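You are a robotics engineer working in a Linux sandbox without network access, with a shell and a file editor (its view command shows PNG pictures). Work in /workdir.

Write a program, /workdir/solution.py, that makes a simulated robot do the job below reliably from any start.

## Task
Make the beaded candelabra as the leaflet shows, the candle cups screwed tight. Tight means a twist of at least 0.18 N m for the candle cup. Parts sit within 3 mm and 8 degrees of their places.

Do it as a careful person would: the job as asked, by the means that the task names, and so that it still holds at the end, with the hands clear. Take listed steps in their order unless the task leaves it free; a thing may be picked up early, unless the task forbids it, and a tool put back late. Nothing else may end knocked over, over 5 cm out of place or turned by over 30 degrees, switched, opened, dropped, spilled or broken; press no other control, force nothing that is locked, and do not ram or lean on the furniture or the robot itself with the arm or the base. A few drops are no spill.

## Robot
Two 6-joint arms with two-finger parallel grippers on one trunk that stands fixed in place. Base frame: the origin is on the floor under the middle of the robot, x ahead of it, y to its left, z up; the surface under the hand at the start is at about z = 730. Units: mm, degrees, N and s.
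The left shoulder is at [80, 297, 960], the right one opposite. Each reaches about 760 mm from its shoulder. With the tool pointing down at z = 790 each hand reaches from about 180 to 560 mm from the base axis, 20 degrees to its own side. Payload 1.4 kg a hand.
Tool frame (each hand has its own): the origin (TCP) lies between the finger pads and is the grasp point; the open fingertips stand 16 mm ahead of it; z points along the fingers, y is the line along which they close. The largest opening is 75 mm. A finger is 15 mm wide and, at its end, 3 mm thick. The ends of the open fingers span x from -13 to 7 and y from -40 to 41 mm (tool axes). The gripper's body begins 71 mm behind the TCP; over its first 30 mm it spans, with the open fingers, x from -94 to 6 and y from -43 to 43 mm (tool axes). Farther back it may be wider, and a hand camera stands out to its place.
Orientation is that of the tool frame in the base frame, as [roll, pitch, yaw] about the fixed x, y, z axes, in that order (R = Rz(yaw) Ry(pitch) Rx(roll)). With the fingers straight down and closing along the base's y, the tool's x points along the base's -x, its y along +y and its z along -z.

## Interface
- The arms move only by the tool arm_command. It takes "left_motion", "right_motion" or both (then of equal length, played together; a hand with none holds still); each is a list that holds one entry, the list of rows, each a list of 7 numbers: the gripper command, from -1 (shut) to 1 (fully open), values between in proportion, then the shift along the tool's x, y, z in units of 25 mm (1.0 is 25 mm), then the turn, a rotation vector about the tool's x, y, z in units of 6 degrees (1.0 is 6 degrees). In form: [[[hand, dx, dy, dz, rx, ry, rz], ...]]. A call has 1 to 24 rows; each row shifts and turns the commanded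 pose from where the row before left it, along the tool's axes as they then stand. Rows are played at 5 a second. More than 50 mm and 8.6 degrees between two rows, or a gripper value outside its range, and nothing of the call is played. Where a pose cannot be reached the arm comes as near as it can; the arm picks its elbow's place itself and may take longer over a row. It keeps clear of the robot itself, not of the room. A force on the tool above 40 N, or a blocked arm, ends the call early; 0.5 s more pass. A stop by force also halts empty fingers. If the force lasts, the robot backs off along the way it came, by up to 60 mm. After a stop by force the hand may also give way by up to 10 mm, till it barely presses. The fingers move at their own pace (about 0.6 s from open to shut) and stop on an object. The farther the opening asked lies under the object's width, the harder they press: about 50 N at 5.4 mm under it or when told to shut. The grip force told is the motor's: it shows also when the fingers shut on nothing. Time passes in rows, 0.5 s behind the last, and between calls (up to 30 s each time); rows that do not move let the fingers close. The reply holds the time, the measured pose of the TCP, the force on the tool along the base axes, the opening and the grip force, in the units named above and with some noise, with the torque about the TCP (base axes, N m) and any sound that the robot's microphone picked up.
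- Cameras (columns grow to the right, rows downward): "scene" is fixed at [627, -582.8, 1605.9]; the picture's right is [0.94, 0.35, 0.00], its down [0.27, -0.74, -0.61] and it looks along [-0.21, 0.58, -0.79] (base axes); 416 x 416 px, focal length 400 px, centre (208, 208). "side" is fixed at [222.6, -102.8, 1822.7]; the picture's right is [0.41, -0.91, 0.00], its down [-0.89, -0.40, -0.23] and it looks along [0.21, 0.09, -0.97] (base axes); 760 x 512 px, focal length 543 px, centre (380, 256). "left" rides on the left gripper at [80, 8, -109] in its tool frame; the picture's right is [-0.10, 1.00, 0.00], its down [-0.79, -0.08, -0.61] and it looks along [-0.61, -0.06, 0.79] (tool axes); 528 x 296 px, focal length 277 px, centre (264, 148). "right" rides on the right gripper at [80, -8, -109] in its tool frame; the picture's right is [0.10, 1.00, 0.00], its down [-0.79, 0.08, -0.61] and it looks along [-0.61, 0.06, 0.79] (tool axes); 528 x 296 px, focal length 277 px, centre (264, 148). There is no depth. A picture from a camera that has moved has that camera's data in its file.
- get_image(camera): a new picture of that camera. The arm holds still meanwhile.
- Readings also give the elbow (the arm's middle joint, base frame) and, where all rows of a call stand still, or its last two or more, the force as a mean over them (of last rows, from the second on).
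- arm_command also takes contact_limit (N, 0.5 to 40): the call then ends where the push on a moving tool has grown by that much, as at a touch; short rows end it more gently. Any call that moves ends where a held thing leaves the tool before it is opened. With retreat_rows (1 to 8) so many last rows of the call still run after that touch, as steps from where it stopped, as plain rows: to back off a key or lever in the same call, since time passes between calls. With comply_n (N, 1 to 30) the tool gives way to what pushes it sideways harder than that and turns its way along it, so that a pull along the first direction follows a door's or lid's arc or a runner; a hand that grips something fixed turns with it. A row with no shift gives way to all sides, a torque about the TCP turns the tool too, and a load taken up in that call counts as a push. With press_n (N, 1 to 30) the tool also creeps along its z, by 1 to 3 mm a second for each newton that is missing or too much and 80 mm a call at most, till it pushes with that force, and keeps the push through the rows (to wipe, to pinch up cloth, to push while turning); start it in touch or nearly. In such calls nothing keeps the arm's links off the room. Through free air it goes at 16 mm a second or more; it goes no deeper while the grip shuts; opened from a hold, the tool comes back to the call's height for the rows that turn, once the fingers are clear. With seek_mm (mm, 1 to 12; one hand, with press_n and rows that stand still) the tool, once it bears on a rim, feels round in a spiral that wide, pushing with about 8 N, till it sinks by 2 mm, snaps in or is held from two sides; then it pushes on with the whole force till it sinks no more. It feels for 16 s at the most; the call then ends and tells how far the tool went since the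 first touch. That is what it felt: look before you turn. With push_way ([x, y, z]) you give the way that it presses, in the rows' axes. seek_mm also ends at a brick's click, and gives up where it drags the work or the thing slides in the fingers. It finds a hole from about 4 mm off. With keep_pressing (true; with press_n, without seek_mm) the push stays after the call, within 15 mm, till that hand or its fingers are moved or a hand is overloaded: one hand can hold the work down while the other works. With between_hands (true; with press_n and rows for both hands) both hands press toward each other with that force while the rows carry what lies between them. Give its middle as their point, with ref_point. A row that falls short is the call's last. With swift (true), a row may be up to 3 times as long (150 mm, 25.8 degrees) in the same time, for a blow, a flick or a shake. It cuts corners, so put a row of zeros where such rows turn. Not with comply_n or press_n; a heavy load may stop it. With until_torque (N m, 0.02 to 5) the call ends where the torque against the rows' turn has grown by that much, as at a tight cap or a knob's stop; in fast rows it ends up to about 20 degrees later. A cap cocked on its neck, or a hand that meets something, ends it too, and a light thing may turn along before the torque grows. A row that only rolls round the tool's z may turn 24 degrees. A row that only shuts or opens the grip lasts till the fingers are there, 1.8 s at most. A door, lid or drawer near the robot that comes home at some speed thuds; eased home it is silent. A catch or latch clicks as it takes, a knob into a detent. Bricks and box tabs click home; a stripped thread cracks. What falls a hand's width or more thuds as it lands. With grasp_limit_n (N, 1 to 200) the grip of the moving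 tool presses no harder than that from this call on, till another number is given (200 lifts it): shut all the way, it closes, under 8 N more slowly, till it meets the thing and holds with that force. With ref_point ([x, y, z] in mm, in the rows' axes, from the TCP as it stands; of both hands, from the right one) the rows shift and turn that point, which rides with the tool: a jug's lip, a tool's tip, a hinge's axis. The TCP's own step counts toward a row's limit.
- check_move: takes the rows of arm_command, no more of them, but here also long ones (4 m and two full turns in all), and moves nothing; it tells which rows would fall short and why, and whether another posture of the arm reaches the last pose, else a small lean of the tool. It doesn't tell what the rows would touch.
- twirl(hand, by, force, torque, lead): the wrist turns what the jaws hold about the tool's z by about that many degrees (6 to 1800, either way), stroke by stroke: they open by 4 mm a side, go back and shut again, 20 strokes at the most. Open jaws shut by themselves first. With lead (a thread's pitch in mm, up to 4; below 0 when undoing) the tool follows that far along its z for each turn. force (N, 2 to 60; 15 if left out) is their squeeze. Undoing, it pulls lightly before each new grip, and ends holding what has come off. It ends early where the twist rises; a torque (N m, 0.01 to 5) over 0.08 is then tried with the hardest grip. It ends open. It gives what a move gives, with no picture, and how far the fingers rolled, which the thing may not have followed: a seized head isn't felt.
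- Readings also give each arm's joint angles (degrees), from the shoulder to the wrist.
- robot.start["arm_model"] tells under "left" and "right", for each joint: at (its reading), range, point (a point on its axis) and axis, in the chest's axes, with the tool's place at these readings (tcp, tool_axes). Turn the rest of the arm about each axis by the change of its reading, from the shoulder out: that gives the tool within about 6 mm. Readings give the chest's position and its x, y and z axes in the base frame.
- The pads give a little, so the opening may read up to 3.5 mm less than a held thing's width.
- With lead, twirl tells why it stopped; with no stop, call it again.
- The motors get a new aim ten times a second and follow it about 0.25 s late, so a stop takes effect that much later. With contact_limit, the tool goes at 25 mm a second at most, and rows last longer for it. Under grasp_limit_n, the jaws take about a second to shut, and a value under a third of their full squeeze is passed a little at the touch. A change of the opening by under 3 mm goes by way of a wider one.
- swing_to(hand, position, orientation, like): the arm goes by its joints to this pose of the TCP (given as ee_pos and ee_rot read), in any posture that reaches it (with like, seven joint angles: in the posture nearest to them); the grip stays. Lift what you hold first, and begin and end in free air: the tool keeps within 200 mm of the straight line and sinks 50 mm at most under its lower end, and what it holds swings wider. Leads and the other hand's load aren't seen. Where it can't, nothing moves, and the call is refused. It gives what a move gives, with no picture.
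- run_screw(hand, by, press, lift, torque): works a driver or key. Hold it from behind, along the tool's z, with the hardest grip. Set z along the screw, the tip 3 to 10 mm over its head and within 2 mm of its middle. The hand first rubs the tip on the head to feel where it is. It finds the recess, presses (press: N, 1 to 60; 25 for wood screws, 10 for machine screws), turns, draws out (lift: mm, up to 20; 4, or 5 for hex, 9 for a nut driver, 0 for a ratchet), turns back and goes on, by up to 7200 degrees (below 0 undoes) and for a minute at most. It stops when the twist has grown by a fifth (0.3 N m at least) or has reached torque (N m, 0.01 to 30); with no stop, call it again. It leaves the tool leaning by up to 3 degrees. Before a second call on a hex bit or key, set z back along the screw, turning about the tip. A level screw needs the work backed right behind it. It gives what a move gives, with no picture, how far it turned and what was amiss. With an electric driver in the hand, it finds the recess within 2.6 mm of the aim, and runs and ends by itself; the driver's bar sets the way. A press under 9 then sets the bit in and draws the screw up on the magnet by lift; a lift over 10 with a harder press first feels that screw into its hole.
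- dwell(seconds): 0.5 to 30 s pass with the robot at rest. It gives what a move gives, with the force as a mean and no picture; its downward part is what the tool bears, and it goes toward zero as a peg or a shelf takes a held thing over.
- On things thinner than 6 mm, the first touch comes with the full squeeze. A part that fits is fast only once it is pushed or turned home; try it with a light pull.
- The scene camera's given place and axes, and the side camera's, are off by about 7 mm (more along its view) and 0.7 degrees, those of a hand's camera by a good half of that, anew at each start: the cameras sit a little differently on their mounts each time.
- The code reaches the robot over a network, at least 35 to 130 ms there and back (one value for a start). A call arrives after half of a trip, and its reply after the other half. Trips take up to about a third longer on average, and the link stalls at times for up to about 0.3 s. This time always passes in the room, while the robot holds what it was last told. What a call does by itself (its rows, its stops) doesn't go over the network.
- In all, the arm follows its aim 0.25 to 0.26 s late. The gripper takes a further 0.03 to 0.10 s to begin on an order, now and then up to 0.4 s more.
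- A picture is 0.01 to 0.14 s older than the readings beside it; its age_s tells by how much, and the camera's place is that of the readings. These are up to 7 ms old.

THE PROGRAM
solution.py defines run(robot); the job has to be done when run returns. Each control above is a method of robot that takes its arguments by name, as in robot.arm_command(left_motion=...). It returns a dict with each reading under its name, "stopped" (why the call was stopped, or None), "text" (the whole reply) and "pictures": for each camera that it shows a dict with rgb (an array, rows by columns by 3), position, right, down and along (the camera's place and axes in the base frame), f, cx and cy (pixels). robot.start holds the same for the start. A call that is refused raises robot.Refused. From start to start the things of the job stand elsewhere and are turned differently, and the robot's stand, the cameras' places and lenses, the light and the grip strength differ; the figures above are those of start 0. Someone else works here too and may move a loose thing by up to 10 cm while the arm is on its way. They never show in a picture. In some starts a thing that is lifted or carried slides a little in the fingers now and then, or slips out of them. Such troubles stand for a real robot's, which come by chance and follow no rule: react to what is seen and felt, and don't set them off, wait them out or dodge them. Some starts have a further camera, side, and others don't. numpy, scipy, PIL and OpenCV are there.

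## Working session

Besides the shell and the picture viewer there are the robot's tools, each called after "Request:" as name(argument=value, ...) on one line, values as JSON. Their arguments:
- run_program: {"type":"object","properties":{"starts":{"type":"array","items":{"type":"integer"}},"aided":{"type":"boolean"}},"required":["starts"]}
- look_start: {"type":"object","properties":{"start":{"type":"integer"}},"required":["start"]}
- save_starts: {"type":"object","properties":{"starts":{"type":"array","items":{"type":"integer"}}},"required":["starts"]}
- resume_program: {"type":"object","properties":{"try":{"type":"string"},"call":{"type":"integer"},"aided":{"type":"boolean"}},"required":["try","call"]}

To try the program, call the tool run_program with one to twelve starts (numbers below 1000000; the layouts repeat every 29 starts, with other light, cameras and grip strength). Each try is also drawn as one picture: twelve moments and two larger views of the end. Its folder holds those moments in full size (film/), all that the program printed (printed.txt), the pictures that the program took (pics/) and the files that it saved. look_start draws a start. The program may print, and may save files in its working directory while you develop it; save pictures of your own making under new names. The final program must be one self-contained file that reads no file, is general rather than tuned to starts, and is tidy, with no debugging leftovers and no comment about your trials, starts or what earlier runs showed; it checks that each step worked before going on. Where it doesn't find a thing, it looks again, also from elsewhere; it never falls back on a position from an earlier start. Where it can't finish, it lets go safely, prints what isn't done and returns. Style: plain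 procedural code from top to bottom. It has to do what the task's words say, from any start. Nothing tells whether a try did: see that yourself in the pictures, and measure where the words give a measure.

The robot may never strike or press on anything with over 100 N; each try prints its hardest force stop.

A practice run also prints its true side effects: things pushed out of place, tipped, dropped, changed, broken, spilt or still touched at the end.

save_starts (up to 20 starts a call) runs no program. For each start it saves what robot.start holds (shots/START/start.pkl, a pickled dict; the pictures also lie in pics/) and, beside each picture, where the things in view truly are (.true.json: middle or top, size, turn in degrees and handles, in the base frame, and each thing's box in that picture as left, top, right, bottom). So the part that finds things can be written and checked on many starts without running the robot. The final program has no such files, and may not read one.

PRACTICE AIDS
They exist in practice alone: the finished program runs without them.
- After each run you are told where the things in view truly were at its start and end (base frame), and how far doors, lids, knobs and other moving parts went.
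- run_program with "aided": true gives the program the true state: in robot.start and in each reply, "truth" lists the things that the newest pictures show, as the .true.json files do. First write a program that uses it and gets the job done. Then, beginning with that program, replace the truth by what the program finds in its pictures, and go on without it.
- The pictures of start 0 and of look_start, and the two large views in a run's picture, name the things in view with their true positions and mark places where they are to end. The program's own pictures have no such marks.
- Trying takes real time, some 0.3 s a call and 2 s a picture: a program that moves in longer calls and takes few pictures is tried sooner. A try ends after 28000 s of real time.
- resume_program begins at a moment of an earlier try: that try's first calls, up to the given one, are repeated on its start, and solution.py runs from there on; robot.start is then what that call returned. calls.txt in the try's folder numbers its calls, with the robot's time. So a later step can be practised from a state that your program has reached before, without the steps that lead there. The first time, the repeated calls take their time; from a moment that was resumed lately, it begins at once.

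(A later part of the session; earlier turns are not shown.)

```bash
cd /workdir; ls; ls dev; wc -l dev/*.py; cat dev/mk.py; cat dev/arm.py dev/mov.py
```

```text
dev
pics
runs
shots
solution.py
start0
arm.py
bases.pkl
bases.py
build.sh
cal.py
cal0.py
cal1.py
cal2.py
cal3.py
cal4.py
cal_old.py
colstat.py
common.py
crops.py
dbg.py
e1.py
e2.py
e3.py
far.py
fing.py
geo.py
geo2.py
job.py
kin.py
known.py
lg.py
lib0.py
mk.py
mov.py
mx.py
off.py
plan.py
pnp0.py
reach.py
refit.py
rep.py
sheet.py
show.py
sv.py
t1.py
t2.py
t3.py
t4.py
v1.py
v2.py
v3.py
v4.py
v5.py
v6.py
vis.py
vis0.py
vis_old.py
w1.py
w10.py
w2.py
w3.py
w4.py
w5.py
w6.py
w7.py
w8.py
w9.py
x1.py
x2.py
xlib.py
   140 dev/arm.py
    18 dev/bases.py
   300 dev/cal.py
    53 dev/cal0.py
    22 dev/cal1.py
    48 dev/cal2.py
    66 dev/cal3.py
    16 dev/cal4.py
   217 dev/cal_old.py
    38 dev/colstat.py
    10 dev/common.py
    20 dev/crops.py
    66 dev/dbg.py
    44 dev/e1.py
    43 dev/e2.py
    10 dev/e3.py
     9 dev/far.py
    15 dev/fing.py
    29 dev/geo.py
    36 dev/geo2.py
   240 dev/job.py
    27 dev/kin.py
     1 dev/known.py
    20 dev/lg.py
    71 dev/lib0.py
    22 dev/mk.py
    56 dev/mov.py
    11 dev/mx.py
    22 dev/off.py
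   260 dev/plan.py
    19 dev/pnp0.py
    34 dev/reach.py
    15 dev/refit.py
    18 dev/rep.py
     6 dev/sheet.py
    11 dev/show.py
   126 dev/sv.py
    16 dev/t1.py
    16 dev/t2.py
    26 dev/t3.py
    24 dev/t4.py
     5 dev/v1.py
    19 dev/v2.py
    34 dev/v3.py
    15 dev/v4.py
    20 dev/v5.py
    22 dev/v6.py
   295 dev/vis.py
    66 dev/vis0.py
   283 dev/vis_old.py
    12 dev/w1.py
    32 dev/w10.py
     6 dev/w2.py
     8 dev/w3.py
     9 dev/w4.py
    17 dev/w5.py
    12 dev/w6.py
    24 dev/w7.py
    19 dev/w8.py
    10 dev/w9.py
     3 dev/x1.py
    45 dev/x2.py
    27 dev/xlib.py
  3224 total
# usage: mk.py experiment.py  -> solution.py with logging; which(robot) gives the saved start nearest to this one
import sys,os;sys.path.insert(0,'/workdir/dev');import common
from off import source
K={s:[*common.load(s)[0]['left_ee_pos'],*common.load(s)[0]['right_ee_pos']] for s in range(40)}
extra=''.join(source(n) for n in sys.argv[1:])
if extra: extra+=f'\nKEYS={K}\ndef which(robot): return min(KEYS,key=lambda s:np.linalg.norm(np.array(KEYS[s])-[*robot.start["left_ee_pos"],*robot.start["right_ee_pos"]]))\n'
s=source('arm','mov','vis','cal','plan','sv','job')+extra
compile(s,'solution.py','exec');open('/workdir/solution.py','w').write(s);print(s.count('\n'),'lines')
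if extra:
    import pickle,glob,numpy as np
    C={}
    for f in glob.glob('/workdir/runs/*/cal.pkl'):
        E,base,P,leaf=pickle.load(open(f,'rb'));r=lambda x:np.round(x,2).tolist()
        C[int(f.split('start')[1].split('/')[0])]=(r(E),r(base),[(k,r(c)) for k,c in P],r(leaf))
    open('/workdir/solution.py','a').write(f'''CACHE={C}
def cached(robot):
    E,base,P,leaf=CACHE[which(robot)]
    job=SimpleNamespace(arms=[make_arm(robot,n) for n in("left","right")],busy=None,held=None,stacks={{r:[] for r in ROD_TIP}},base=np.array(base),leaflet=np.array(leaf),
        parts=[SimpleNamespace(kind=k,centre=np.array(c),axis=UP,failures=0) for k,c in P])
    for a,e in zip(job.arms,E): a.errors=np.array(e);swing(a,station(a,*PARKED))
    STATE.job=job;return job
''')
import itertools
from types import SimpleNamespace

import cv2
import numpy as np
from scipy.optimize import least_squares
from scipy.spatial.transform import Rotation

UP = np.array([0.0, 0.0, 1.0])
CROSS = np.array([np.cross(np.eye(3), axis) for axis in np.eye(3)])

# ---------------------------------------------------------------- arm model

FLANGE = np.array([[0.0, 0, 1], [0, 1, 0], [-1, 0, 0]])
WRIST_TO_TCP = np.array([44.0, 0, 166.3])
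# Expected size of each error of an arm: joint zeros, place and lean of its foot,
# joint gains, sag, and the place and turn of its camera.
SPREAD = np.array([0.7, 0.7, 0.8, 4, 2.5, 3] + [1.5] * 3 + [0.5] * 2 + [0.4] * 6 + [0.8] * 3 + [4] * 3 + [0.4] * 3)
USUAL = np.array([0, 0.3, 0.3] + [0] * 7 + [-0.55] + [0] * 4 + [-0.2, 0] + [0.2, 0.05, 0.38] + [0] * 6)
LIMITS = np.array([(-100, 100), (-20, 110), (20, 170), (-80, 84), (-80, 80), (-114, 114)])


def turn(vector):
    """Rotation matrix (or matrices) of a rotation vector in degrees."""
    return Rotation.from_rotvec(vector, degrees=True).as_matrix()


def about(axis, angle):
    """Rotation matrix (or matrices) about the x, y or z axis."""
    angle = np.radians(angle)[..., None, None]
    return np.eye(3) + np.sin(angle) * CROSS[axis] + (1 - np.cos(angle)) * (CROSS[axis] @ CROSS[axis])


def angle_of(R):
    return Rotation.from_matrix(R).as_rotvec(degrees=True)


def attitude(heading, tilt):
    """Tool axes with level jaws, the fingers leaning from straight down toward heading."""
    return about(2, heading) @ about(1, -tilt) @ np.diag([-1.0, 1, -1])


def forward(arm, q):
    """Nominal pose of the TCP for joint angles q (one set or many)."""
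    q = np.moveaxis(q, -1, 0)
    R = about(2, q[0])
    p = arm.shoulder + R @ [20, 0, 0]
    for angle, link in ((q[1], [0, 0, 264]), (q[2] - 90, [245, 0, 60]), (q[3], [74, 0, 0])):
        R = R @ about(1, angle)
        p = p + R @ link
    R = R @ about(2, q[4]) @ about(0, q[5]) @ FLANGE
    return p + R @ WRIST_TO_TCP, R


def inverse(arm, p, R):
    """Nominal joint angles for a pose; a pose too far away gives the stretched arm."""
    w = p - arm.shoulder - R @ WRIST_TO_TCP
    swing = np.arctan2(w[1], w[0])
    M = about(2, -np.degrees(swing)) @ R
    yaw, pitch = np.arcsin(M[1, 2]), np.arctan2(-M[2, 2], M[0, 2])
    N = (about(1, np.degrees(pitch)) @ about(2, np.degrees(yaw))).T @ M
    u, v = np.hypot(w[0], w[1]) - 20 - 74 * np.cos(pitch), w[2] + 74 * np.sin(pitch)
    upper, fore = 264, np.hypot(245, 60)
    bend = np.arccos(np.clip((u * u + v * v - upper ** 2 - fore ** 2) / (2 * upper * fore), -1, 1))
    lift = np.arctan2(u, v) - np.arctan2(fore * np.sin(bend), upper + fore * np.cos(bend))
    elbow = bend + np.arctan2(60, 245)
    return np.degrees([swing, lift, elbow, pitch - lift - elbow + np.pi / 2, yaw, np.arctan2(N[1, 0], -N[2, 0])])


def true_joints(q, errors):
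    level = np.radians(np.cumsum(q[..., 1:4], -1) - [0, 90, 90])
    hand = np.cos(level[..., 2])
    fore = np.cos(level[..., 1] - 0.24) + 0.3 * hand
    q = q + errors[:6] + errors[11:17] * (q - [0, 25, 85, 50, 0, 0]) / 50
    q[..., 1:4] += errors[17:20] * np.stack([np.sin(level[..., 0]) + 0.7 * fore - 1, fore - 1, hand - 0.3], -1)
    return q


def true_pose(arm, q, errors):
    """Where the tool truly is when its joints read q."""
    lean = turn([errors[9], errors[10], 0])
    p, R = forward(arm, true_joints(q, errors))
    middle = forward(arm, true_joints(arm.middle, errors))[0]
    return (p - middle) @ lean.T + forward(arm, arm.middle)[0] + errors[6:9], lean @ R


def camera_pose(arm, q, errors):
    p, R = true_pose(arm, q, errors)
    return p + R @ (arm.mount[0] + errors[20:23]), R @ arm.mount[1] @ turn(errors[23:26])


def within_limits(q, margin=0):
    return bool(np.all(np.abs(q - LIMITS.mean(1)) < np.ptp(LIMITS, axis=1) / 2 - margin))


def joints_for(arm, p, R, margin=0):
    """Joint readings at which the tool truly has this pose, or None if it is out of reach."""
    q = inverse(arm, p, R)
    if not within_limits(q, -3):
        return None
    for _ in range(8):
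        reached = true_pose(arm, q, arm.errors)
        if np.linalg.norm(reached[0] - p) < 0.1 and np.abs(reached[1] - R).max() < 0.001:
            return q if within_limits(q, margin) and within_limits(true_joints(q, arm.errors), margin) else None
        goal = forward(arm, q)
        q = inverse(arm, goal[0] + p - reached[0], R @ reached[1].T @ goal[1])
    return None


def reading(reply, name):
    return (np.array(reply[name + "_ee_pos"]),
            Rotation.from_euler("xyz", reply[name + "_ee_rot"], degrees=True).as_matrix())


def given_camera(picture):
    axes = np.array([picture["right"], picture["down"], picture["along"]]).T
    return np.array(picture["position"]), Rotation.from_matrix(axes).as_matrix()


def make_arm(robot, name):
    side = 1 if name == "left" else -1
    p, R = reading(robot.start, name)
    place, axes = given_camera(robot.start["pictures"][name])
    arm = SimpleNamespace(robot=robot, name=name, side=side, shoulder=np.array([60.0, 300 * side, 960]),
                          mount=(R.T @ (place - p), R.T @ axes), errors=USUAL,
                          aim=(p, R), grip=1.0, reply=robot.start)
    arm.middle = inverse(arm, np.array([420.0, 280 * side, 850]), attitude(0, 0))
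    return arm


def joints_now(arm):
    return inverse(arm, *reading(arm.reply, arm.name))


def pose_now(arm):
    return true_pose(arm, joints_now(arm), arm.errors)


def pose_aimed(arm):
    return true_pose(arm, inverse(arm, *arm.aim), arm.errors)


# ---------------------------------------------------------------- moving

def play(arm, poses, **options):
    """Send the hand through nominal poses, one a row. Tells why it stopped early, else None."""
    for first in range(0, len(poses), 24):
        path = [arm.aim] + poses[first:first + 24]
        rows = [[float(value) for value in (arm.grip, *R0.T @ (p1 - p0) / 25, *angle_of(R0.T @ R1) / 6)]
                for (p0, R0), (p1, R1) in zip(path, path[1:])]
        arm.reply = arm.robot.arm_command(**{arm.name + "_motion": [rows]}, **options)
        stop = arm.reply["stopped"] or ("out of reach" if "out of reach" in arm.reply["text"] else None)
        arm.aim = path[-1]
        if stop:
            arm.aim = reading(arm.reply, arm.name)
            if "on the row's line" in stop:
                arm.aim = nearest_on(path, arm.aim)
            return stop
    return None


def nearest_on(path, pose):
    """The pose along a path of poses that lies nearest to the given one."""
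    steps = [(p0 + (p1 - p0) * s, R0 @ turn(angle_of(R0.T @ R1) * s))
             for (p0, R0), (p1, R1) in zip(path, path[1:]) for s in np.linspace(0, 1, 21)]
    return min(steps, key=lambda step: np.sum((step[0] - pose[0]) ** 2) + 1e4 * np.sum((step[1] - pose[1]) ** 2))


def swing(arm, q, pace=40, **options):
    """Move by the joints to the readings q."""
    start = inverse(arm, *arm.aim)
    for count in itertools.count(1):
        p, R = forward(arm, np.linspace(start, q, count + 1))
        spins = angle_of(np.swapaxes(R[:-1], 1, 2) @ R[1:])
        if np.linalg.norm(np.diff(p, axis=0), axis=1).max() < pace and np.linalg.norm(spins, axis=1).max() < 8:
            return play(arm, list(zip(p[1:], R[1:])), **options)


def line(arm, p, R=None, pace=20, rest=0, **options):
    """Move the TCP in a straight line to a true pose."""
    p0, R0 = pose_aimed(arm)
    spin = np.zeros(3) if R is None else angle_of(R @ R0.T)
    count = int(max(np.linalg.norm(p - p0) / pace, np.linalg.norm(spin) / 7)) + 1
    path = [joints_for(arm, p0 + (p - p0) * s, turn(spin * s) @ R0) for s in np.arange(1, count + 1) / count]
    if any(q is None for q in path):
        return "out of reach"
    return play(arm, [forward(arm, q) for q in path + path[-1:] * rest], **options)


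def set_grip(arm, opening, rows=1, **options):
    arm.grip = np.clip(opening / 37.5 - 1, -1, 1)
    return play(arm, [arm.aim] * rows, **options)


def width(arm):
    return arm.reply[arm.name + "_width"]
```

```bash
cd /workdir; cat dev/vis.py dev/cal.py
```

```text
# ---------------------------------------------------------------- shapes

def ball(radius, height):
    return [(np.sqrt(radius ** 2 - z ** 2), z) for z in np.linspace(-height / 2, height / 2, 9)]


def shape(colour, *solids, marks=None, hold=0):
    """A thing of revolution: convex solids of (radius, height) rings, the circles seen on its face,
    and the height at which the fingers take it."""
    rings = np.array([ring for solid in solids for ring in solid], float)
    return SimpleNamespace(colour=colour, solids=solids, rings=rings, radius=rings[:, 0].max(), half=rings[-1, 1],
                           marks=[(3.7, rings[-1, 1])] if marks is None else marks, hold=hold)


SHAPES = {
    "blue": shape("blue", ball(13, 21)),
    "green": shape("green", ball(16, 26)),
    "red": shape("red", [(7.7, -10), (13, -3), (13, 3), (7.7, 10)]),
    "orange": shape("orange", [(8, -12), (10, -8), (10, 8), (8, 12)], hold=3),
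    "white": shape("white", [(10.5, -6), (12, -3.5), (12, 3.5), (10.5, 6)], hold=1),
    "dish": shape("brass", [(22, -5), (22, 5)], marks=[(20.5, 5), (3.7, -2.5)], hold=1.5),
    "cup": shape("brass", [(7, -18), (7, -5)], [(11, -6), (13.5, -4), (13.5, 18)], marks=[(11.3, 18)], hold=6),
    "collar": shape("brass", [(13.5, -1.5), (13.5, 1.5)], marks=[]),
}
CIRCLE = np.array([[np.cos(a), np.sin(a), 0] for a in np.linspace(0, 2 * np.pi, 48, endpoint=False)])
# One finger and its slide in the tool frame; y counts outward from the pad.
FINGER = np.array([[6, 0, 15], [6, 2, 15], [-5, 0, 15], [6, 7, -10], [6, 24, -56], [6, 24, -70], [6, 0, -70],
                   [-42, 0, -34], [-60, 0, -38], [-60, 24, -70]], float)
SLIDE = np.array(list(itertools.product((7, -70), (-36, 24), (-64, -85))), float)
FOCAL, PRINCIPAL = 277.0, np.array([263.5, 147.5])


def frame_of(axis):
    """A rotation that takes the vertical to this axis."""
    across = CROSS[2] @ axis
    size = np.linalg.norm(across)
    return turn((across / size if size > 1e-9 else np.array([1.0, 0, 0])) * np.degrees(np.arctan2(size, axis[2])))


def lean_of(kind, axis):
    """Degrees by which a part is off upright; a bead's two ends are alike."""
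    return np.degrees(np.arccos(np.clip(axis[2] if SHAPES[kind].colour == "brass" else abs(axis[2]), -1, 1)))


def rest_height(kind, axis):
    """Height of a part's middle over its lowest point."""
    return (SHAPES[kind].rings @ [np.hypot(axis[0], axis[1]), -axis[2]]).max()


def project(camera, points):
    local = (points - camera[0]) @ camera[1]
    return local[..., :2] / np.maximum(local[..., 2:], 1) * FOCAL + PRINCIPAL


def on_level(camera, pixel, height):
    way = np.append((pixel - PRINCIPAL) / FOCAL, 1) @ camera[1].T
    return camera[0] + way * (height - camera[0][2]) / min(way[2], -0.05)


def along_polygon(corners, count):
    """Evenly spaced points on an open polygon, and its direction at them."""
    length = np.append(0, np.cumsum(np.linalg.norm(np.diff(corners, axis=0), axis=1)))
    at = np.linspace(0, length[-1], 2 * count + 1)
    points = np.stack([np.interp(at, length, column) for column in corners.T], -1)
    return points[1::2], points[2::2] - points[:-1:2]


def inside_hull(hull, pixels, margin):
    sides = np.roll(hull, -1, 0) - hull
    outward = sides[:, ::-1] * [1, -1] / (np.linalg.norm(sides, axis=1, keepdims=True) + 1e-9)
    return (pixels @ outward.T - (hull * outward).sum(1) < -margin).all(1)


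def hulls_of(camera, solids, centre, axis=UP):
    """The points of each solid that bound it in the camera's picture."""
    ring = CIRCLE @ frame_of(axis).T
    clouds = [np.concatenate([centre + r * ring + z * axis for r, z in solid]) for solid in solids]
    return [cloud[cv2.convexHull(project(camera, cloud).astype(np.float32), returnPoints=False)[:, 0]]
            for cloud in clouds]


def silhouette(camera, hulls, covers=()):
    """Points and directions of the outer edge of these hulls, as far as no cover hides it."""
    flat = [project(camera, hull) for hull in [*hulls, *covers]]
    pieces = []
    for index, hull in enumerate(hulls):
        points, ways = along_polygon(np.vstack([hull, hull[:1]]), 48)
        pixels, shown = project(camera, points), np.ones(len(points), bool)
        for other in flat[:index] + flat[index + 1:]:
            shown &= ~inside_hull(other, pixels, -0.7)
        pieces.append((points[shown], ways[shown]))
    return [np.concatenate(column) for column in zip(*pieces)]


def outline(camera, kind, centre, axis=UP):
    """Points and directions of a part's silhouette, then the same for the marks on its face."""
    form = SHAPES[kind]
    if form.colour != "brass" and axis @ (camera[0] - centre) < 0:
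        axis = -axis
    ring = CIRCLE @ frame_of(axis).T
    marks = [(np.zeros((0, 3)), np.zeros((0, 3)))]
    for r, z in form.marks:
        sight = camera[0] - centre - z * axis
        if sight @ axis / np.linalg.norm(sight) > (0.15 if z > 0 else 0.45):
            marks.append(along_polygon(centre + z * axis + r * np.vstack([ring, ring[:1]]), 16))
    return (silhouette(camera, hulls_of(camera, form.solids, centre, axis)),
            [np.concatenate(column) for column in zip(*marks)])


# ---------------------------------------------------------------- pictures

def hand_camera(arm):
    """The hand's camera in its tool frame."""
    return arm.mount[0] + arm.errors[20:23], arm.mount[1] @ turn(arm.errors[23:26])


def finger_points(points, opening, side):
    return (points + [0, opening / 2, 0]) * [1, side, 1]


def blot(view, pixels):
    """Leave the convex patch around these pixels out of all matching."""
    cv2.fillConvexPoly(view.free, cv2.convexHull(np.round(pixels).astype(np.int32)), 0)


def settle_view(view):
    """Bring a view's camera and the mask of the gripper up to the arm's newest calibration."""
    arm = view.arm
    view.camera = camera_pose(arm, view.q, arm.errors)
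    view.tool = true_pose(arm, view.q, arm.errors)
    view.free = np.ones(view.rgb.shape[:2], np.float32)
    for side, solid in itertools.product((1, -1), (FINGER, SLIDE)):
        blot(view, project(hand_camera(arm), finger_points(solid, view.opening, side)))
    view.free = cv2.erode(view.free, np.ones((3, 3)))


def slopes_of(image):
    """Products of a picture's colour gradients, from which the slope in any direction follows."""
    contrast = (image - 0.5 * image.mean(2, keepdims=True)) / np.median(image[:110])
    dx, dy = (cv2.Scharr(contrast, cv2.CV_32F, *order) / 32 for order in ((1, 0), (0, 1)))
    return np.dstack([(dx * dx).sum(2), (dx * dy).sum(2), (dy * dy).sum(2)])


def make_view(arm, picture, opening):
    """A hand camera's picture, with its colours reckoned against the grey of the fingers."""
    place, axes = given_camera(picture)
    R = axes @ arm.mount[1].T
    view = SimpleNamespace(arm=arm, q=inverse(arm, place - R @ arm.mount[0], R), rgb=picture["rgb"], opening=opening)
    settle_view(view)
    smooth = cv2.GaussianBlur(view.rgb.astype(np.float32), (0, 0), 0.7)
    log = np.log(smooth + 8)
    tone = np.dstack([log[..., 0] - log[..., 1], log[..., 1] - log[..., 2], log.mean(2)])
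    grey = tone[cv2.dilate(view.free, np.ones((11, 11))) == 0]
    view.tone = tone - np.median(grey[grey[:, 2] < np.percentile(grey[:, 2], 75)], 0)
    view.slopes = slopes_of(smooth)
    return view


def take_view(arm):
    picture = arm.robot.get_image(camera=arm.name)["pictures"][arm.name]
    return make_view(arm, picture, width(arm))


def likeness(tone, colour):
    """From 0 to 1, how well tones (log red/green, log green/blue, log brightness) fit a colour."""
    a, b, light = np.moveaxis(tone, -1, 0)
    margins = {
        "blue": lambda: [(-a - b - 0.3) / 0.2, (-b - 0.15) / 0.15],
        "green": lambda: [(-a - 0.2) / 0.15, (b - 0.05) / 0.15],
        "red": lambda: [(a - 0.33) / 0.2, (0.3 * a - b) / 0.15],
        "orange": lambda: [(a - 0.28) / 0.12, (b - 0.38) / 0.15, (2.6 * a - 0.05 - b) / 0.2, (b - 0.6 * a) / 0.15],
        "white": lambda: [(0.06 - b) / 0.08, (b + 0.12) / 0.1, (light - 0.6) / 0.3],
        "pale": lambda: [(light - 2 * np.abs(b + 0.1) - 0.7) / 1.6],
        "brass": lambda: [(b - 2.2 * a - 0.1) / 0.2, (a + 0.1) / 0.1, (b - 0.2) / 0.15],
        "slate": lambda: [(0.03 - b) / 0.06, (b + 0.25) / 0.1, (0.9 - light) / 0.2],
    }[colour]()
    return np.clip(0.5 + np.min(margins, 0), 0, 1)


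def sample(image, pixels):
    flat = pixels.reshape(len(pixels), -1, 2).astype(np.float32)
    return cv2.remap(image, flat, None, cv2.INTER_LINEAR).reshape(pixels.shape[:-1] + image.shape[2:])


def drawn(camera, points, ways):
    """Pixels of edge points and the edge's normals there."""
    pixels = project(camera, points)
    along = project(camera, points + 0.01 * ways) - pixels
    return pixels, along[:, ::-1] * [1, -1] / (np.linalg.norm(along, axis=1, keepdims=True) + 1e-12)


def edge_strength(view, pixels, normals):
    """Slope of the picture across and along edges with these normals; pixels is (edge, place, 2)."""
    xx, xy, yy = np.moveaxis(sample(view.slopes, pixels), -1, 0)
    nx, ny = normals[:, :1], normals[:, 1:]
    across = np.maximum(xx * nx * nx + 2 * xy * nx * ny + yy * ny * ny, 0)
    return np.sqrt(across), np.sqrt(np.maximum(xx + yy - across, 0))


def edge_score(view, pixels, normals, seen=1.0):
    across, along = edge_strength(view, pixels, normals)
    weight = seen * np.ones_like(across)
    return (weight * (across - along) / (across + along + 0.02)).sum(0) / (weight.sum(0) + 2)


def shifts_within(reach):
    steps = np.arange(-np.ceil(reach), np.ceil(reach) + 1)
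    grid = np.stack(np.meshgrid(steps, steps), -1).reshape(-1, 2)
    return grid[np.linalg.norm(grid, axis=1) <= reach + 0.5]


def shifted(view, centre, shift):
    """The place at the same depth that shows this many pixels away."""
    depth = (centre - view.camera[0]) @ view.camera[1][:, 2]
    return centre + view.camera[1][:, :2] @ shift * depth / FOCAL


def match(view, kind, centre, axis=UP, reach=4):
    """Best score of a part within reach mm of a place, and where it has it; None if it can't be seen there."""
    middle, depth = project(view.camera, centre), (centre - view.camera[0]) @ view.camera[1][:, 2]
    if depth < 60 or (np.abs(middle - PRINCIPAL) > PRINCIPAL).any():
        return None
    edge, marks = outline(view.camera, kind, centre, axis)
    pixels, normals = drawn(view.camera, *edge)
    shifts = shifts_within(reach * FOCAL / depth)
    seen = sample(view.free, pixels[:, None] + shifts)
    if seen.mean() < 0.5:
        return None
    score = edge_score(view, pixels[:, None] + shifts, normals, seen)
    if len(marks[0]):
        spots, across = drawn(view.camera, *marks)
        spots = spots[:, None] + shifts
        score = 0.75 * score + 0.25 * edge_score(view, spots, across, sample(view.free, spots))
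    size = np.linalg.norm(pixels - middle, axis=1).mean()
    for sign, band in ((0.3, pixels - 0.2 * size * normals), (0.2, (pixels + middle) / 2),
                       (-0.5, pixels + (2 + 0.1 * size) * normals)):
        spots = band[::2, None] + shifts
        seen = sample(view.free, spots)
        score += sign * (seen * likeness(sample(view.tone, spots), SHAPES[kind].colour)).sum(0) / (seen.sum(0) + 1)
    best = np.argmax(score)
    return score[best], shifted(view, centre, shifts[best])


def edge_offsets(view, pixels, normals, reach):
    """How far along its normal each edge point truly lies, and how much that can be trusted."""
    steps = np.arange(-reach, reach + 0.01, 0.25)
    across, along = edge_strength(view, pixels[:, None] + steps[:, None] * normals[:, None], normals)
    strength = np.maximum(across - 0.7 * along, 0)
    peak = np.argmax(strength * np.exp(-(steps / reach) ** 2), 1)
    top = strength[np.arange(len(peak)), peak]
    weight = np.maximum(strength - 0.6 * top[:, None], 0) * (np.abs(steps - steps[peak][:, None]) < 1.6)
    return (weight * steps).sum(1) / (weight.sum(1) + 1e-9), top / (top + 0.03)


def slides(points, directions=np.eye(3)):
    """How points move for 1 mm along each direction."""
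    return directions[:, None] + 0 * points


def spins(points, pivot, axes=np.eye(3)):
    """How points move for 1 degree about each axis."""
    return np.cross(np.radians(axes)[:, None], points - pivot)


def fit_edges(view, points, ways, motions, spread):
    """Least-squares amounts of some motions that lay edge points on the picture's edges,
    and the information matrix of the picture about those amounts."""
    amounts, prior = np.zeros(len(motions)), np.diag(1 / np.square(spread))
    for reach in (3, 2, 2):
        moved = points + np.tensordot(amounts, motions, 1)
        pixels, normals = drawn(view.camera, moved, ways)
        slope = np.einsum("mpd,pd->pm", project(view.camera, moved + 0.1 * motions) - pixels, normals) / 0.1
        offsets, trust = edge_offsets(view, pixels, normals, reach)
        trust *= sample(view.free, pixels[:, None])[:, 0]
        step = np.zeros(len(motions))
        for scale in (3, 1, 0.6, 0.6):
            weight = trust / (1 + ((offsets - slope @ step) / scale) ** 2)
            information = slope.T * weight @ slope
            step = np.linalg.solve(information + prior, slope.T @ (weight * offsets) - prior @ amounts)
        amounts += step
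    return amounts, information


def sighting(view, kind, centre, axis=UP, reach=4):
    """A part as one view shows it near a place: score, middle, and the information about that middle."""
    found = match(view, kind, centre, axis, reach)
    if found is None:
        return None
    score, centre = found
    points, ways = outline(view.camera, kind, centre, axis)[0]
    step, information = fit_edges(view, points, ways, slides(points), [15, 15, 15])
    return SimpleNamespace(view=view, kind=kind, score=score, centre=centre + step, information=information,
                           pixel=project(view.camera, centre + step))


# ---------------------------------------------------------------- finding the base and the parts

NEEDED = {"blue": 3, "green": 1, "red": 2, "orange": 3, "white": 3, "dish": 3, "cup": 3}
TABLE, TRAY_TOP, RIM_TOP, BASE_TOP, COLLAR_TOP = 730.0, 739.0, 744.0, 757.0, 760.0
TRAY, BASE = np.array([136.0, 300]), np.array([37.0, 114])
ROD_SPACING, ROD_RADIUS = 78.0, 3.0
ROD_TIP = {-1: 831.5, 0: 897.5, 1: 831.5}
GRID = np.stack(np.meshgrid(np.arange(220, 850, 3.0), np.arange(-580, 580, 3.0), [0], indexing="ij"), -1)[:, :, 0]


def on_base(base, points):
    """Points of the candelabra's own frame (heights as they are) in the robot's; base is x, y and yaw."""
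    return np.asarray(points) @ about(2, base[2]).T + [base[0], base[1], 0]


def off_base(base, points):
    return (points - [base[0], base[1], 0]) @ about(2, base[2])


def rod_point(base, rod, height):
    return on_base(base, [0, rod * ROD_SPACING, height])


def ground(base, places):
    """Height of what lies under places, and the distance to the nearest step in it."""
    local = np.abs(off_base(base, places)[..., :2])
    tray, slab = (local - TRAY).max(-1), (local - BASE).max(-1)
    return np.where(slab < 0, BASE_TOP, np.where(tray < 0, TRAY_TOP, TABLE)), np.minimum(abs(tray), abs(slab))


def from_above(views, colour, height):
    """The table as these views show it from above: a grid at this height, and the likeness to a colour on it."""
    grid = GRID + np.multiply.outer(height, UP)
    total, weight = np.zeros(grid.shape[:2], np.float32), np.full(grid.shape[:2], 1e-3, np.float32)
    for view in views:
        pixels = project(view.camera, grid)
        distance = np.linalg.norm(grid - view.camera[0], axis=-1)
        seen = sample(view.free, pixels) * np.minimum(250 / distance, 1.3) ** 4 * (distance < 520)
        total += seen * sample(likeness(view.tone, colour), pixels)
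        weight += seen
    return grid, total / weight


def ring_mean(image, inner, outer):
    """Mean of a grid's values from inner to outer mm round each of its places."""
    radius = 3 * np.hypot(*np.mgrid[-7:8, -7:8])
    ring = (radius >= inner) & (radius < outer)
    return cv2.filter2D(image, -1, ring / ring.sum())


def guesses(views, kind, floor):
    """Places of a kind of part, the likeliest first: a blob of its colour, or for a white bead a pale ring."""
    form = SHAPES[kind]
    if kind == "white":
        grid, pale = from_above(views, "pale", floor + 2 * form.half)
        blob = ring_mean(pale, 5, 10) - np.maximum(pale, ring_mean(pale, 13, 19))
        grid, least = grid - form.half * UP, 0.003
    else:
        grid, colour = from_above(views, form.colour, floor + form.half)
        blob = cv2.GaussianBlur(colour, (0, 0), form.radius / 5) - cv2.GaussianBlur(colour, (0, 0), form.radius / 2)
        least = 0.06
    peaks = (blob == cv2.dilate(blob, np.ones((9, 9)))) & (blob > least)
    return grid[peaks][np.argsort(-blob[peaks])]


def fuse(sightings, guess, spread):
    """The place that several sightings and a guess agree on."""
    total = np.diag(1 / np.square(spread))
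    pull = total @ guess
    for s in sightings:
        weight = np.linalg.inv(4 * np.linalg.inv(s.information + 1e-4 * np.eye(3)) + 0.5 * np.eye(3))
        total, pull = total + weight, pull + weight @ s.centre
    return np.linalg.solve(total, pull)


def examine(views, kind, guess, axis=UP, reach=12, slack=6):
    """A part of this kind as the views show it within reach mm of a guess whose height is good to slack mm."""
    centre = guess
    for radius in (reach, 3):
        seen = [sighting(view, kind, centre, axis, radius)
                for view in views if np.linalg.norm(centre - view.camera[0]) < 520]
        seen = sorted((s for s in seen if s), key=lambda s: -s.score)
        if not seen:
            return None
        good = [s for s in seen if s.score > 0.7 * seen[0].score] or seen[:1]
        centre = fuse(good, guess, [50, 50, slack])
    score = np.mean([s.score for s in seen[:len(seen) // 2 + 1]])
    return SimpleNamespace(kind=kind, centre=centre, axis=axis, sightings=good, score=score, slack=5, rod=None,
                           failures=0)


def identify(views, base, kind, guess, reach=12):
    """A part resting near a guess: upright if it clearly looks so, else in the lie that fits best."""
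    floor, step = ground(base, guess)
    slack = 0.5 if step > SHAPES[kind].radius + 5 else 4

    def resting(place, axis, radius):
        return examine(views, kind, np.append(place[:2], floor + rest_height(kind, axis)), axis, radius, slack)

    upright = resting(guess, UP, reach)
    if upright is None or upright.score < 0.25:
        return None
    brass = SHAPES[kind].colour == "brass"
    axes = list(CIRCLE[:48 if brass else 24:2]) + [-UP] * brass
    views = [s.view for s in upright.sightings[:3]]
    others = [resting(upright.centre, axis, 6) for axis in axes]
    best = max((part for part in others if part), key=lambda part: part.score, default=upright)
    return best if best.score > resting(upright.centre, UP, 6).score + 0.05 else upright


def find_base(views):
    """Place and yaw of the slate base, or None."""
    grid, slate = from_above(views, "slate", BASE_TOP)
    brass = cv2.GaussianBlur(from_above(views, "brass", COLLAR_TOP)[1], (0, 0), 2)
    pad = np.mgrid[-48:49, -48:49].transpose(1, 2, 0) * 3.0
    best = (0, None)
    for yaw in range(-30, 31, 3):
        local = pad @ about(2, yaw)[:2, :2]
        rods = sum(np.linalg.norm(local - [0, rod * ROD_SPACING], axis=-1) < 7 for rod in ROD_TIP)
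        slab = (np.abs(local) < BASE).all(-1)
        score = cv2.filter2D(slate, -1, slab / slab.sum()) + cv2.filter2D(brass, -1, rods / rods.sum())
        if score.max() > best[0]:
            best = (score.max(), np.append(grid.reshape(-1, 3)[score.argmax(), :2], yaw))
    return best[1] if best[0] > 0.7 else None


def find_leaflet(views, base):
    """Front, right and left end of the leaflet's foot in the candelabra's frame; if unseen, all behind the tray."""
    grid, white = from_above(views, "white", TABLE + 3)
    local = off_base(base, grid)
    paper = (white > 0.55) & (local[..., 0] > TRAY[0]) & (np.abs(local[..., 1]) < TRAY[1] + 100)
    paper = cv2.morphologyEx(paper.astype(np.uint8), cv2.MORPH_OPEN, np.ones((3, 3)))
    count, labels, stats, _ = cv2.connectedComponentsWithStats(paper)
    if count < 2 or stats[1:, cv2.CC_STAT_AREA].max() < 300:
        return np.array([TRAY[0] + 20, -TRAY[1] / 2, TRAY[1] / 2])
    sheet = local[labels == 1 + stats[1:, cv2.CC_STAT_AREA].argmax()]
    foot = sheet[sheet[:, 0] < sheet[:, 0].min() + 45]
    return np.array([foot[:, 0].min(), foot[:, 1].min(), foot[:, 1].max()])


def vacant(job, place):
    """Whether a further part could lie here: off the leaflet, the rods and the known parts."""
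    x, y, _ = off_base(job.base, place)
    front, right, left = job.leaflet
    taken = [part.centre for part in job.parts] + [rod_point(job.base, rod, 0) for rod in ROD_TIP]
    return not (x > front and right < y < left) and all(np.hypot(*(place - other)[:2]) > 19 for other in taken)


def find_parts(job, views, wanted, any_lie=False):
    """Add to the job's loose parts up to the wanted numbers of each kind, the surest first."""
    floor, found = ground(job.base, GRID)[0], []
    for kind, count in wanted.items():
        places = [guess for guess in guesses(views, kind, floor)[:60] if vacant(job, guess)]
        for guess in places[:count + {"white": 16, "dish": 9, "cup": 9}.get(kind, 3)]:
            part = identify(views, job.base, kind, guess) if any_lie else examine(views, kind, guess)
            found += [part] if part and part.score > 0.5 else []
    wanted = dict(wanted)
    for part in sorted(found, key=lambda part: -part.score):
        if wanted[part.kind] and vacant(job, part.centre):
            job.parts.append(part)
            wanted[part.kind] -= 1


# ---------------------------------------------------------------- calibration

FINGERTIP = np.array([6.0, 1, 15])
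FINGER_RIM = np.array([[6, 12.5, -28], [6, 7, -10], [6, 2, 15], [6, 0, 15], [-5, 0, 15], [-25, 0, -13]], float)


def find_fingertips(arm, views):
    """Pixels of the two open fingertips, which stand still while all behind them blurs."""
    still = np.mean([view.rgb for view in views], 0).astype(np.float32)
    view = SimpleNamespace(camera=hand_camera(arm), slopes=slopes_of(cv2.GaussianBlur(still, (0, 0), 0.7)),
                           free=np.ones(still.shape[:2], np.float32))
    tips = []
    for side in (1, -1):
        points, ways = along_polygon(finger_points(FINGER_RIM, 75, side), 60)
        pixels, normals = drawn(view.camera, points, ways)
        tip = finger_points(FINGERTIP, 75, side)
        shifts = shifts_within(28)
        move = shifted(view, tip, shifts[np.argmax(edge_score(view, pixels[:, None] + shifts, normals))]) - tip
        across = view.camera[1].T[:2]
        step = fit_edges(view, points + move, ways, slides(points, across), [3, 3])[0]
        tips.append(project(view.camera, tip + move + step @ across))
    return np.array(tips)


def adjust(arms, marks, base=None):
    """Fit both arms' errors, the marks' places and the base to all sightings of the marks."""
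    seen = [(index, s) for index, mark in enumerate(marks) for s in mark.sightings]
    loose = np.array([mark.rod is None for mark in marks], bool)
    start = np.array([mark.centre for mark in marks]).reshape(-1, 3)
    slack = np.array([[100, 100, mark.slack] for mark in marks]).reshape(-1, 3)[loose]
    fixed = np.array([[0, mark.rod * ROD_SPACING, mark.centre[2]] for mark in marks if mark.rod is not None])
    tips = np.array([finger_points(FINGERTIP, 75, side) for side in (1, -1)])
    own = [[(index, s) for index, s in seen if s.view.arm is arm] for arm in arms]
    data = [(np.array([index for index, _ in rows], int), np.array([s.view.q for _, s in rows]).reshape(-1, 6),
             np.array([s.pixel for _, s in rows]).reshape(-1, 2)) for rows in own]
    count = len(SPREAD) * len(arms)

    def unpack(x):
        places = start.copy()
        places[loose] += x[count + 3:].reshape(-1, 3)
        if len(fixed):
            places[~loose] = on_base(base + x[count:count + 3], fixed)
        return x[:count].reshape(len(arms), -1) * SPREAD + USUAL, places

    def misfit(x):
        errors, places = unpack(x)
        pixels = []
        for arm, error, (index, q, pixel) in zip(arms, errors, data):
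            mount = (arm.mount[0] + error[20:23], arm.mount[1] @ turn(error[23:26]))
            pixels.append(2 * (project(mount, tips) - arm.tips))
            if len(index):
                p, R = camera_pose(arm, q, error)
                local = np.einsum("ni,nij->nj", places[index] - p, R)
                pixels.append(local[:, :2] / local[:, 2:] * FOCAL + PRINCIPAL - pixel)
        pixels = np.concatenate(pixels).ravel()
        return np.concatenate([pixels / (1 + pixels ** 2 / 2) ** 0.3, x[:count], x[count:count + 3] / 100,
                               (x[count + 3:].reshape(-1, 3) / slack).ravel()])

    first = np.concatenate([(arm.errors - USUAL) / SPREAD for arm in arms] + [np.zeros(3 + 3 * loose.sum())])
    x = least_squares(misfit, first, ftol=1e-4, max_nfev=25).x
    errors, places = unpack(x)
    for arm, error in zip(arms, errors):
        arm.errors = error
    for mark, place in zip(marks, places):
        mark.centre = place
    return None if base is None else base + x[count:count + 3]


def align_wrist(arm, sightings):
    """Search for the wrist's zeros at which this arm's views agree best on where the beads lie."""
    q = np.array([s.view.q for s in sightings])
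    ways = np.array([np.append((s.pixel - PRINCIPAL) / FOCAL, 1) for s in sightings])
    heights = np.array([735 + SHAPES[s.kind].half for s in sightings])
    pairs = np.array([[a.kind == b.kind and a.view is not b.view for a in sightings] for b in sightings])

    def agreement(errors):
        p, R = camera_pose(arm, q, errors)
        way = np.einsum("nij,nj->ni", R, ways)
        places = p + way * ((heights - p[:, 2]) / way[:, 2])[:, None]
        return (pairs / (1 + ((places[:, None] - places) ** 2).sum(-1) / 64)).sum()

    grid = itertools.product(range(-10, 11, 2), range(-6, 7, 2), range(-8, 9, 2))
    arm.errors = max((np.r_[arm.errors[:3], zeros, arm.errors[6:]] for zeros in grid), key=agreement)


def gather(sightings, gap):
    """Group sightings of one kind that point to the same place."""
    marks = []
    for s in sorted(sightings, key=lambda s: -s.information.trace()):
        place = on_level(s.view.camera, s.pixel, 735 + SHAPES[s.kind].half)
        near = [m for m in marks if m.kind == s.kind and np.linalg.norm(m.centre - place) < gap]
        if not near:
            marks.append(SimpleNamespace(kind=s.kind, centre=place, sightings=[s], slack=5, rod=None))
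        elif all(other.view is not s.view for other in near[0].sightings):
            near[0].sightings.append(s)
    return [mark for mark in marks if len(mark.sightings) > 1]


def calibrate(job, views):
    """Learn both arms' errors from their views of the table, and where everything is. False if the base isn't seen."""
    def refit(marks, base=None):
        base = adjust(job.arms, marks, base)
        for view in views:
            settle_view(view)
        return base

    for arm in job.arms:
        arm.tips = find_fingertips(arm, [view for view in views if view.arm is arm])
    refit([])
    beads = [sighting(view, kind, guess, reach=7) for view in views for kind in ("blue", "green", "red", "orange")
             for guess in guesses([view], kind, 735)[:4]]
    beads = [s for s in beads if s and s.score > 0.6]
    for arm in job.arms:
        own = [s for s in beads if s.view.arm is arm]
        if own:
            align_wrist(arm, own)
    for view in views:
        settle_view(view)
    for gap in (25, 15):
        refit(gather(beads, gap))
    base = find_base(views)
    collars = [] if base is None else [examine(views, "collar", rod_point(base, rod, COLLAR_TOP - 1.5)) for rod in ROD_TIP]
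    if not collars or not all(collar and collar.score > 0.4 for collar in collars):
        return False
    for rod, collar in zip(ROD_TIP, collars):
        collar.rod, collar.centre[2] = rod, COLLAR_TOP - 1.5
    job.base, job.leaflet, job.parts = base, find_leaflet(views, base), []
    find_parts(job, views, NEEDED)
    sure = [part for part in job.parts if part.score > 0.7]
    for part in sure:
        height, step = ground(base, part.centre)
        if step > SHAPES[part.kind].radius + 5:
            part.centre[2], part.slack = height + SHAPES[part.kind].half, 0.5
    job.base = refit(sure + collars, base)
    return True
```

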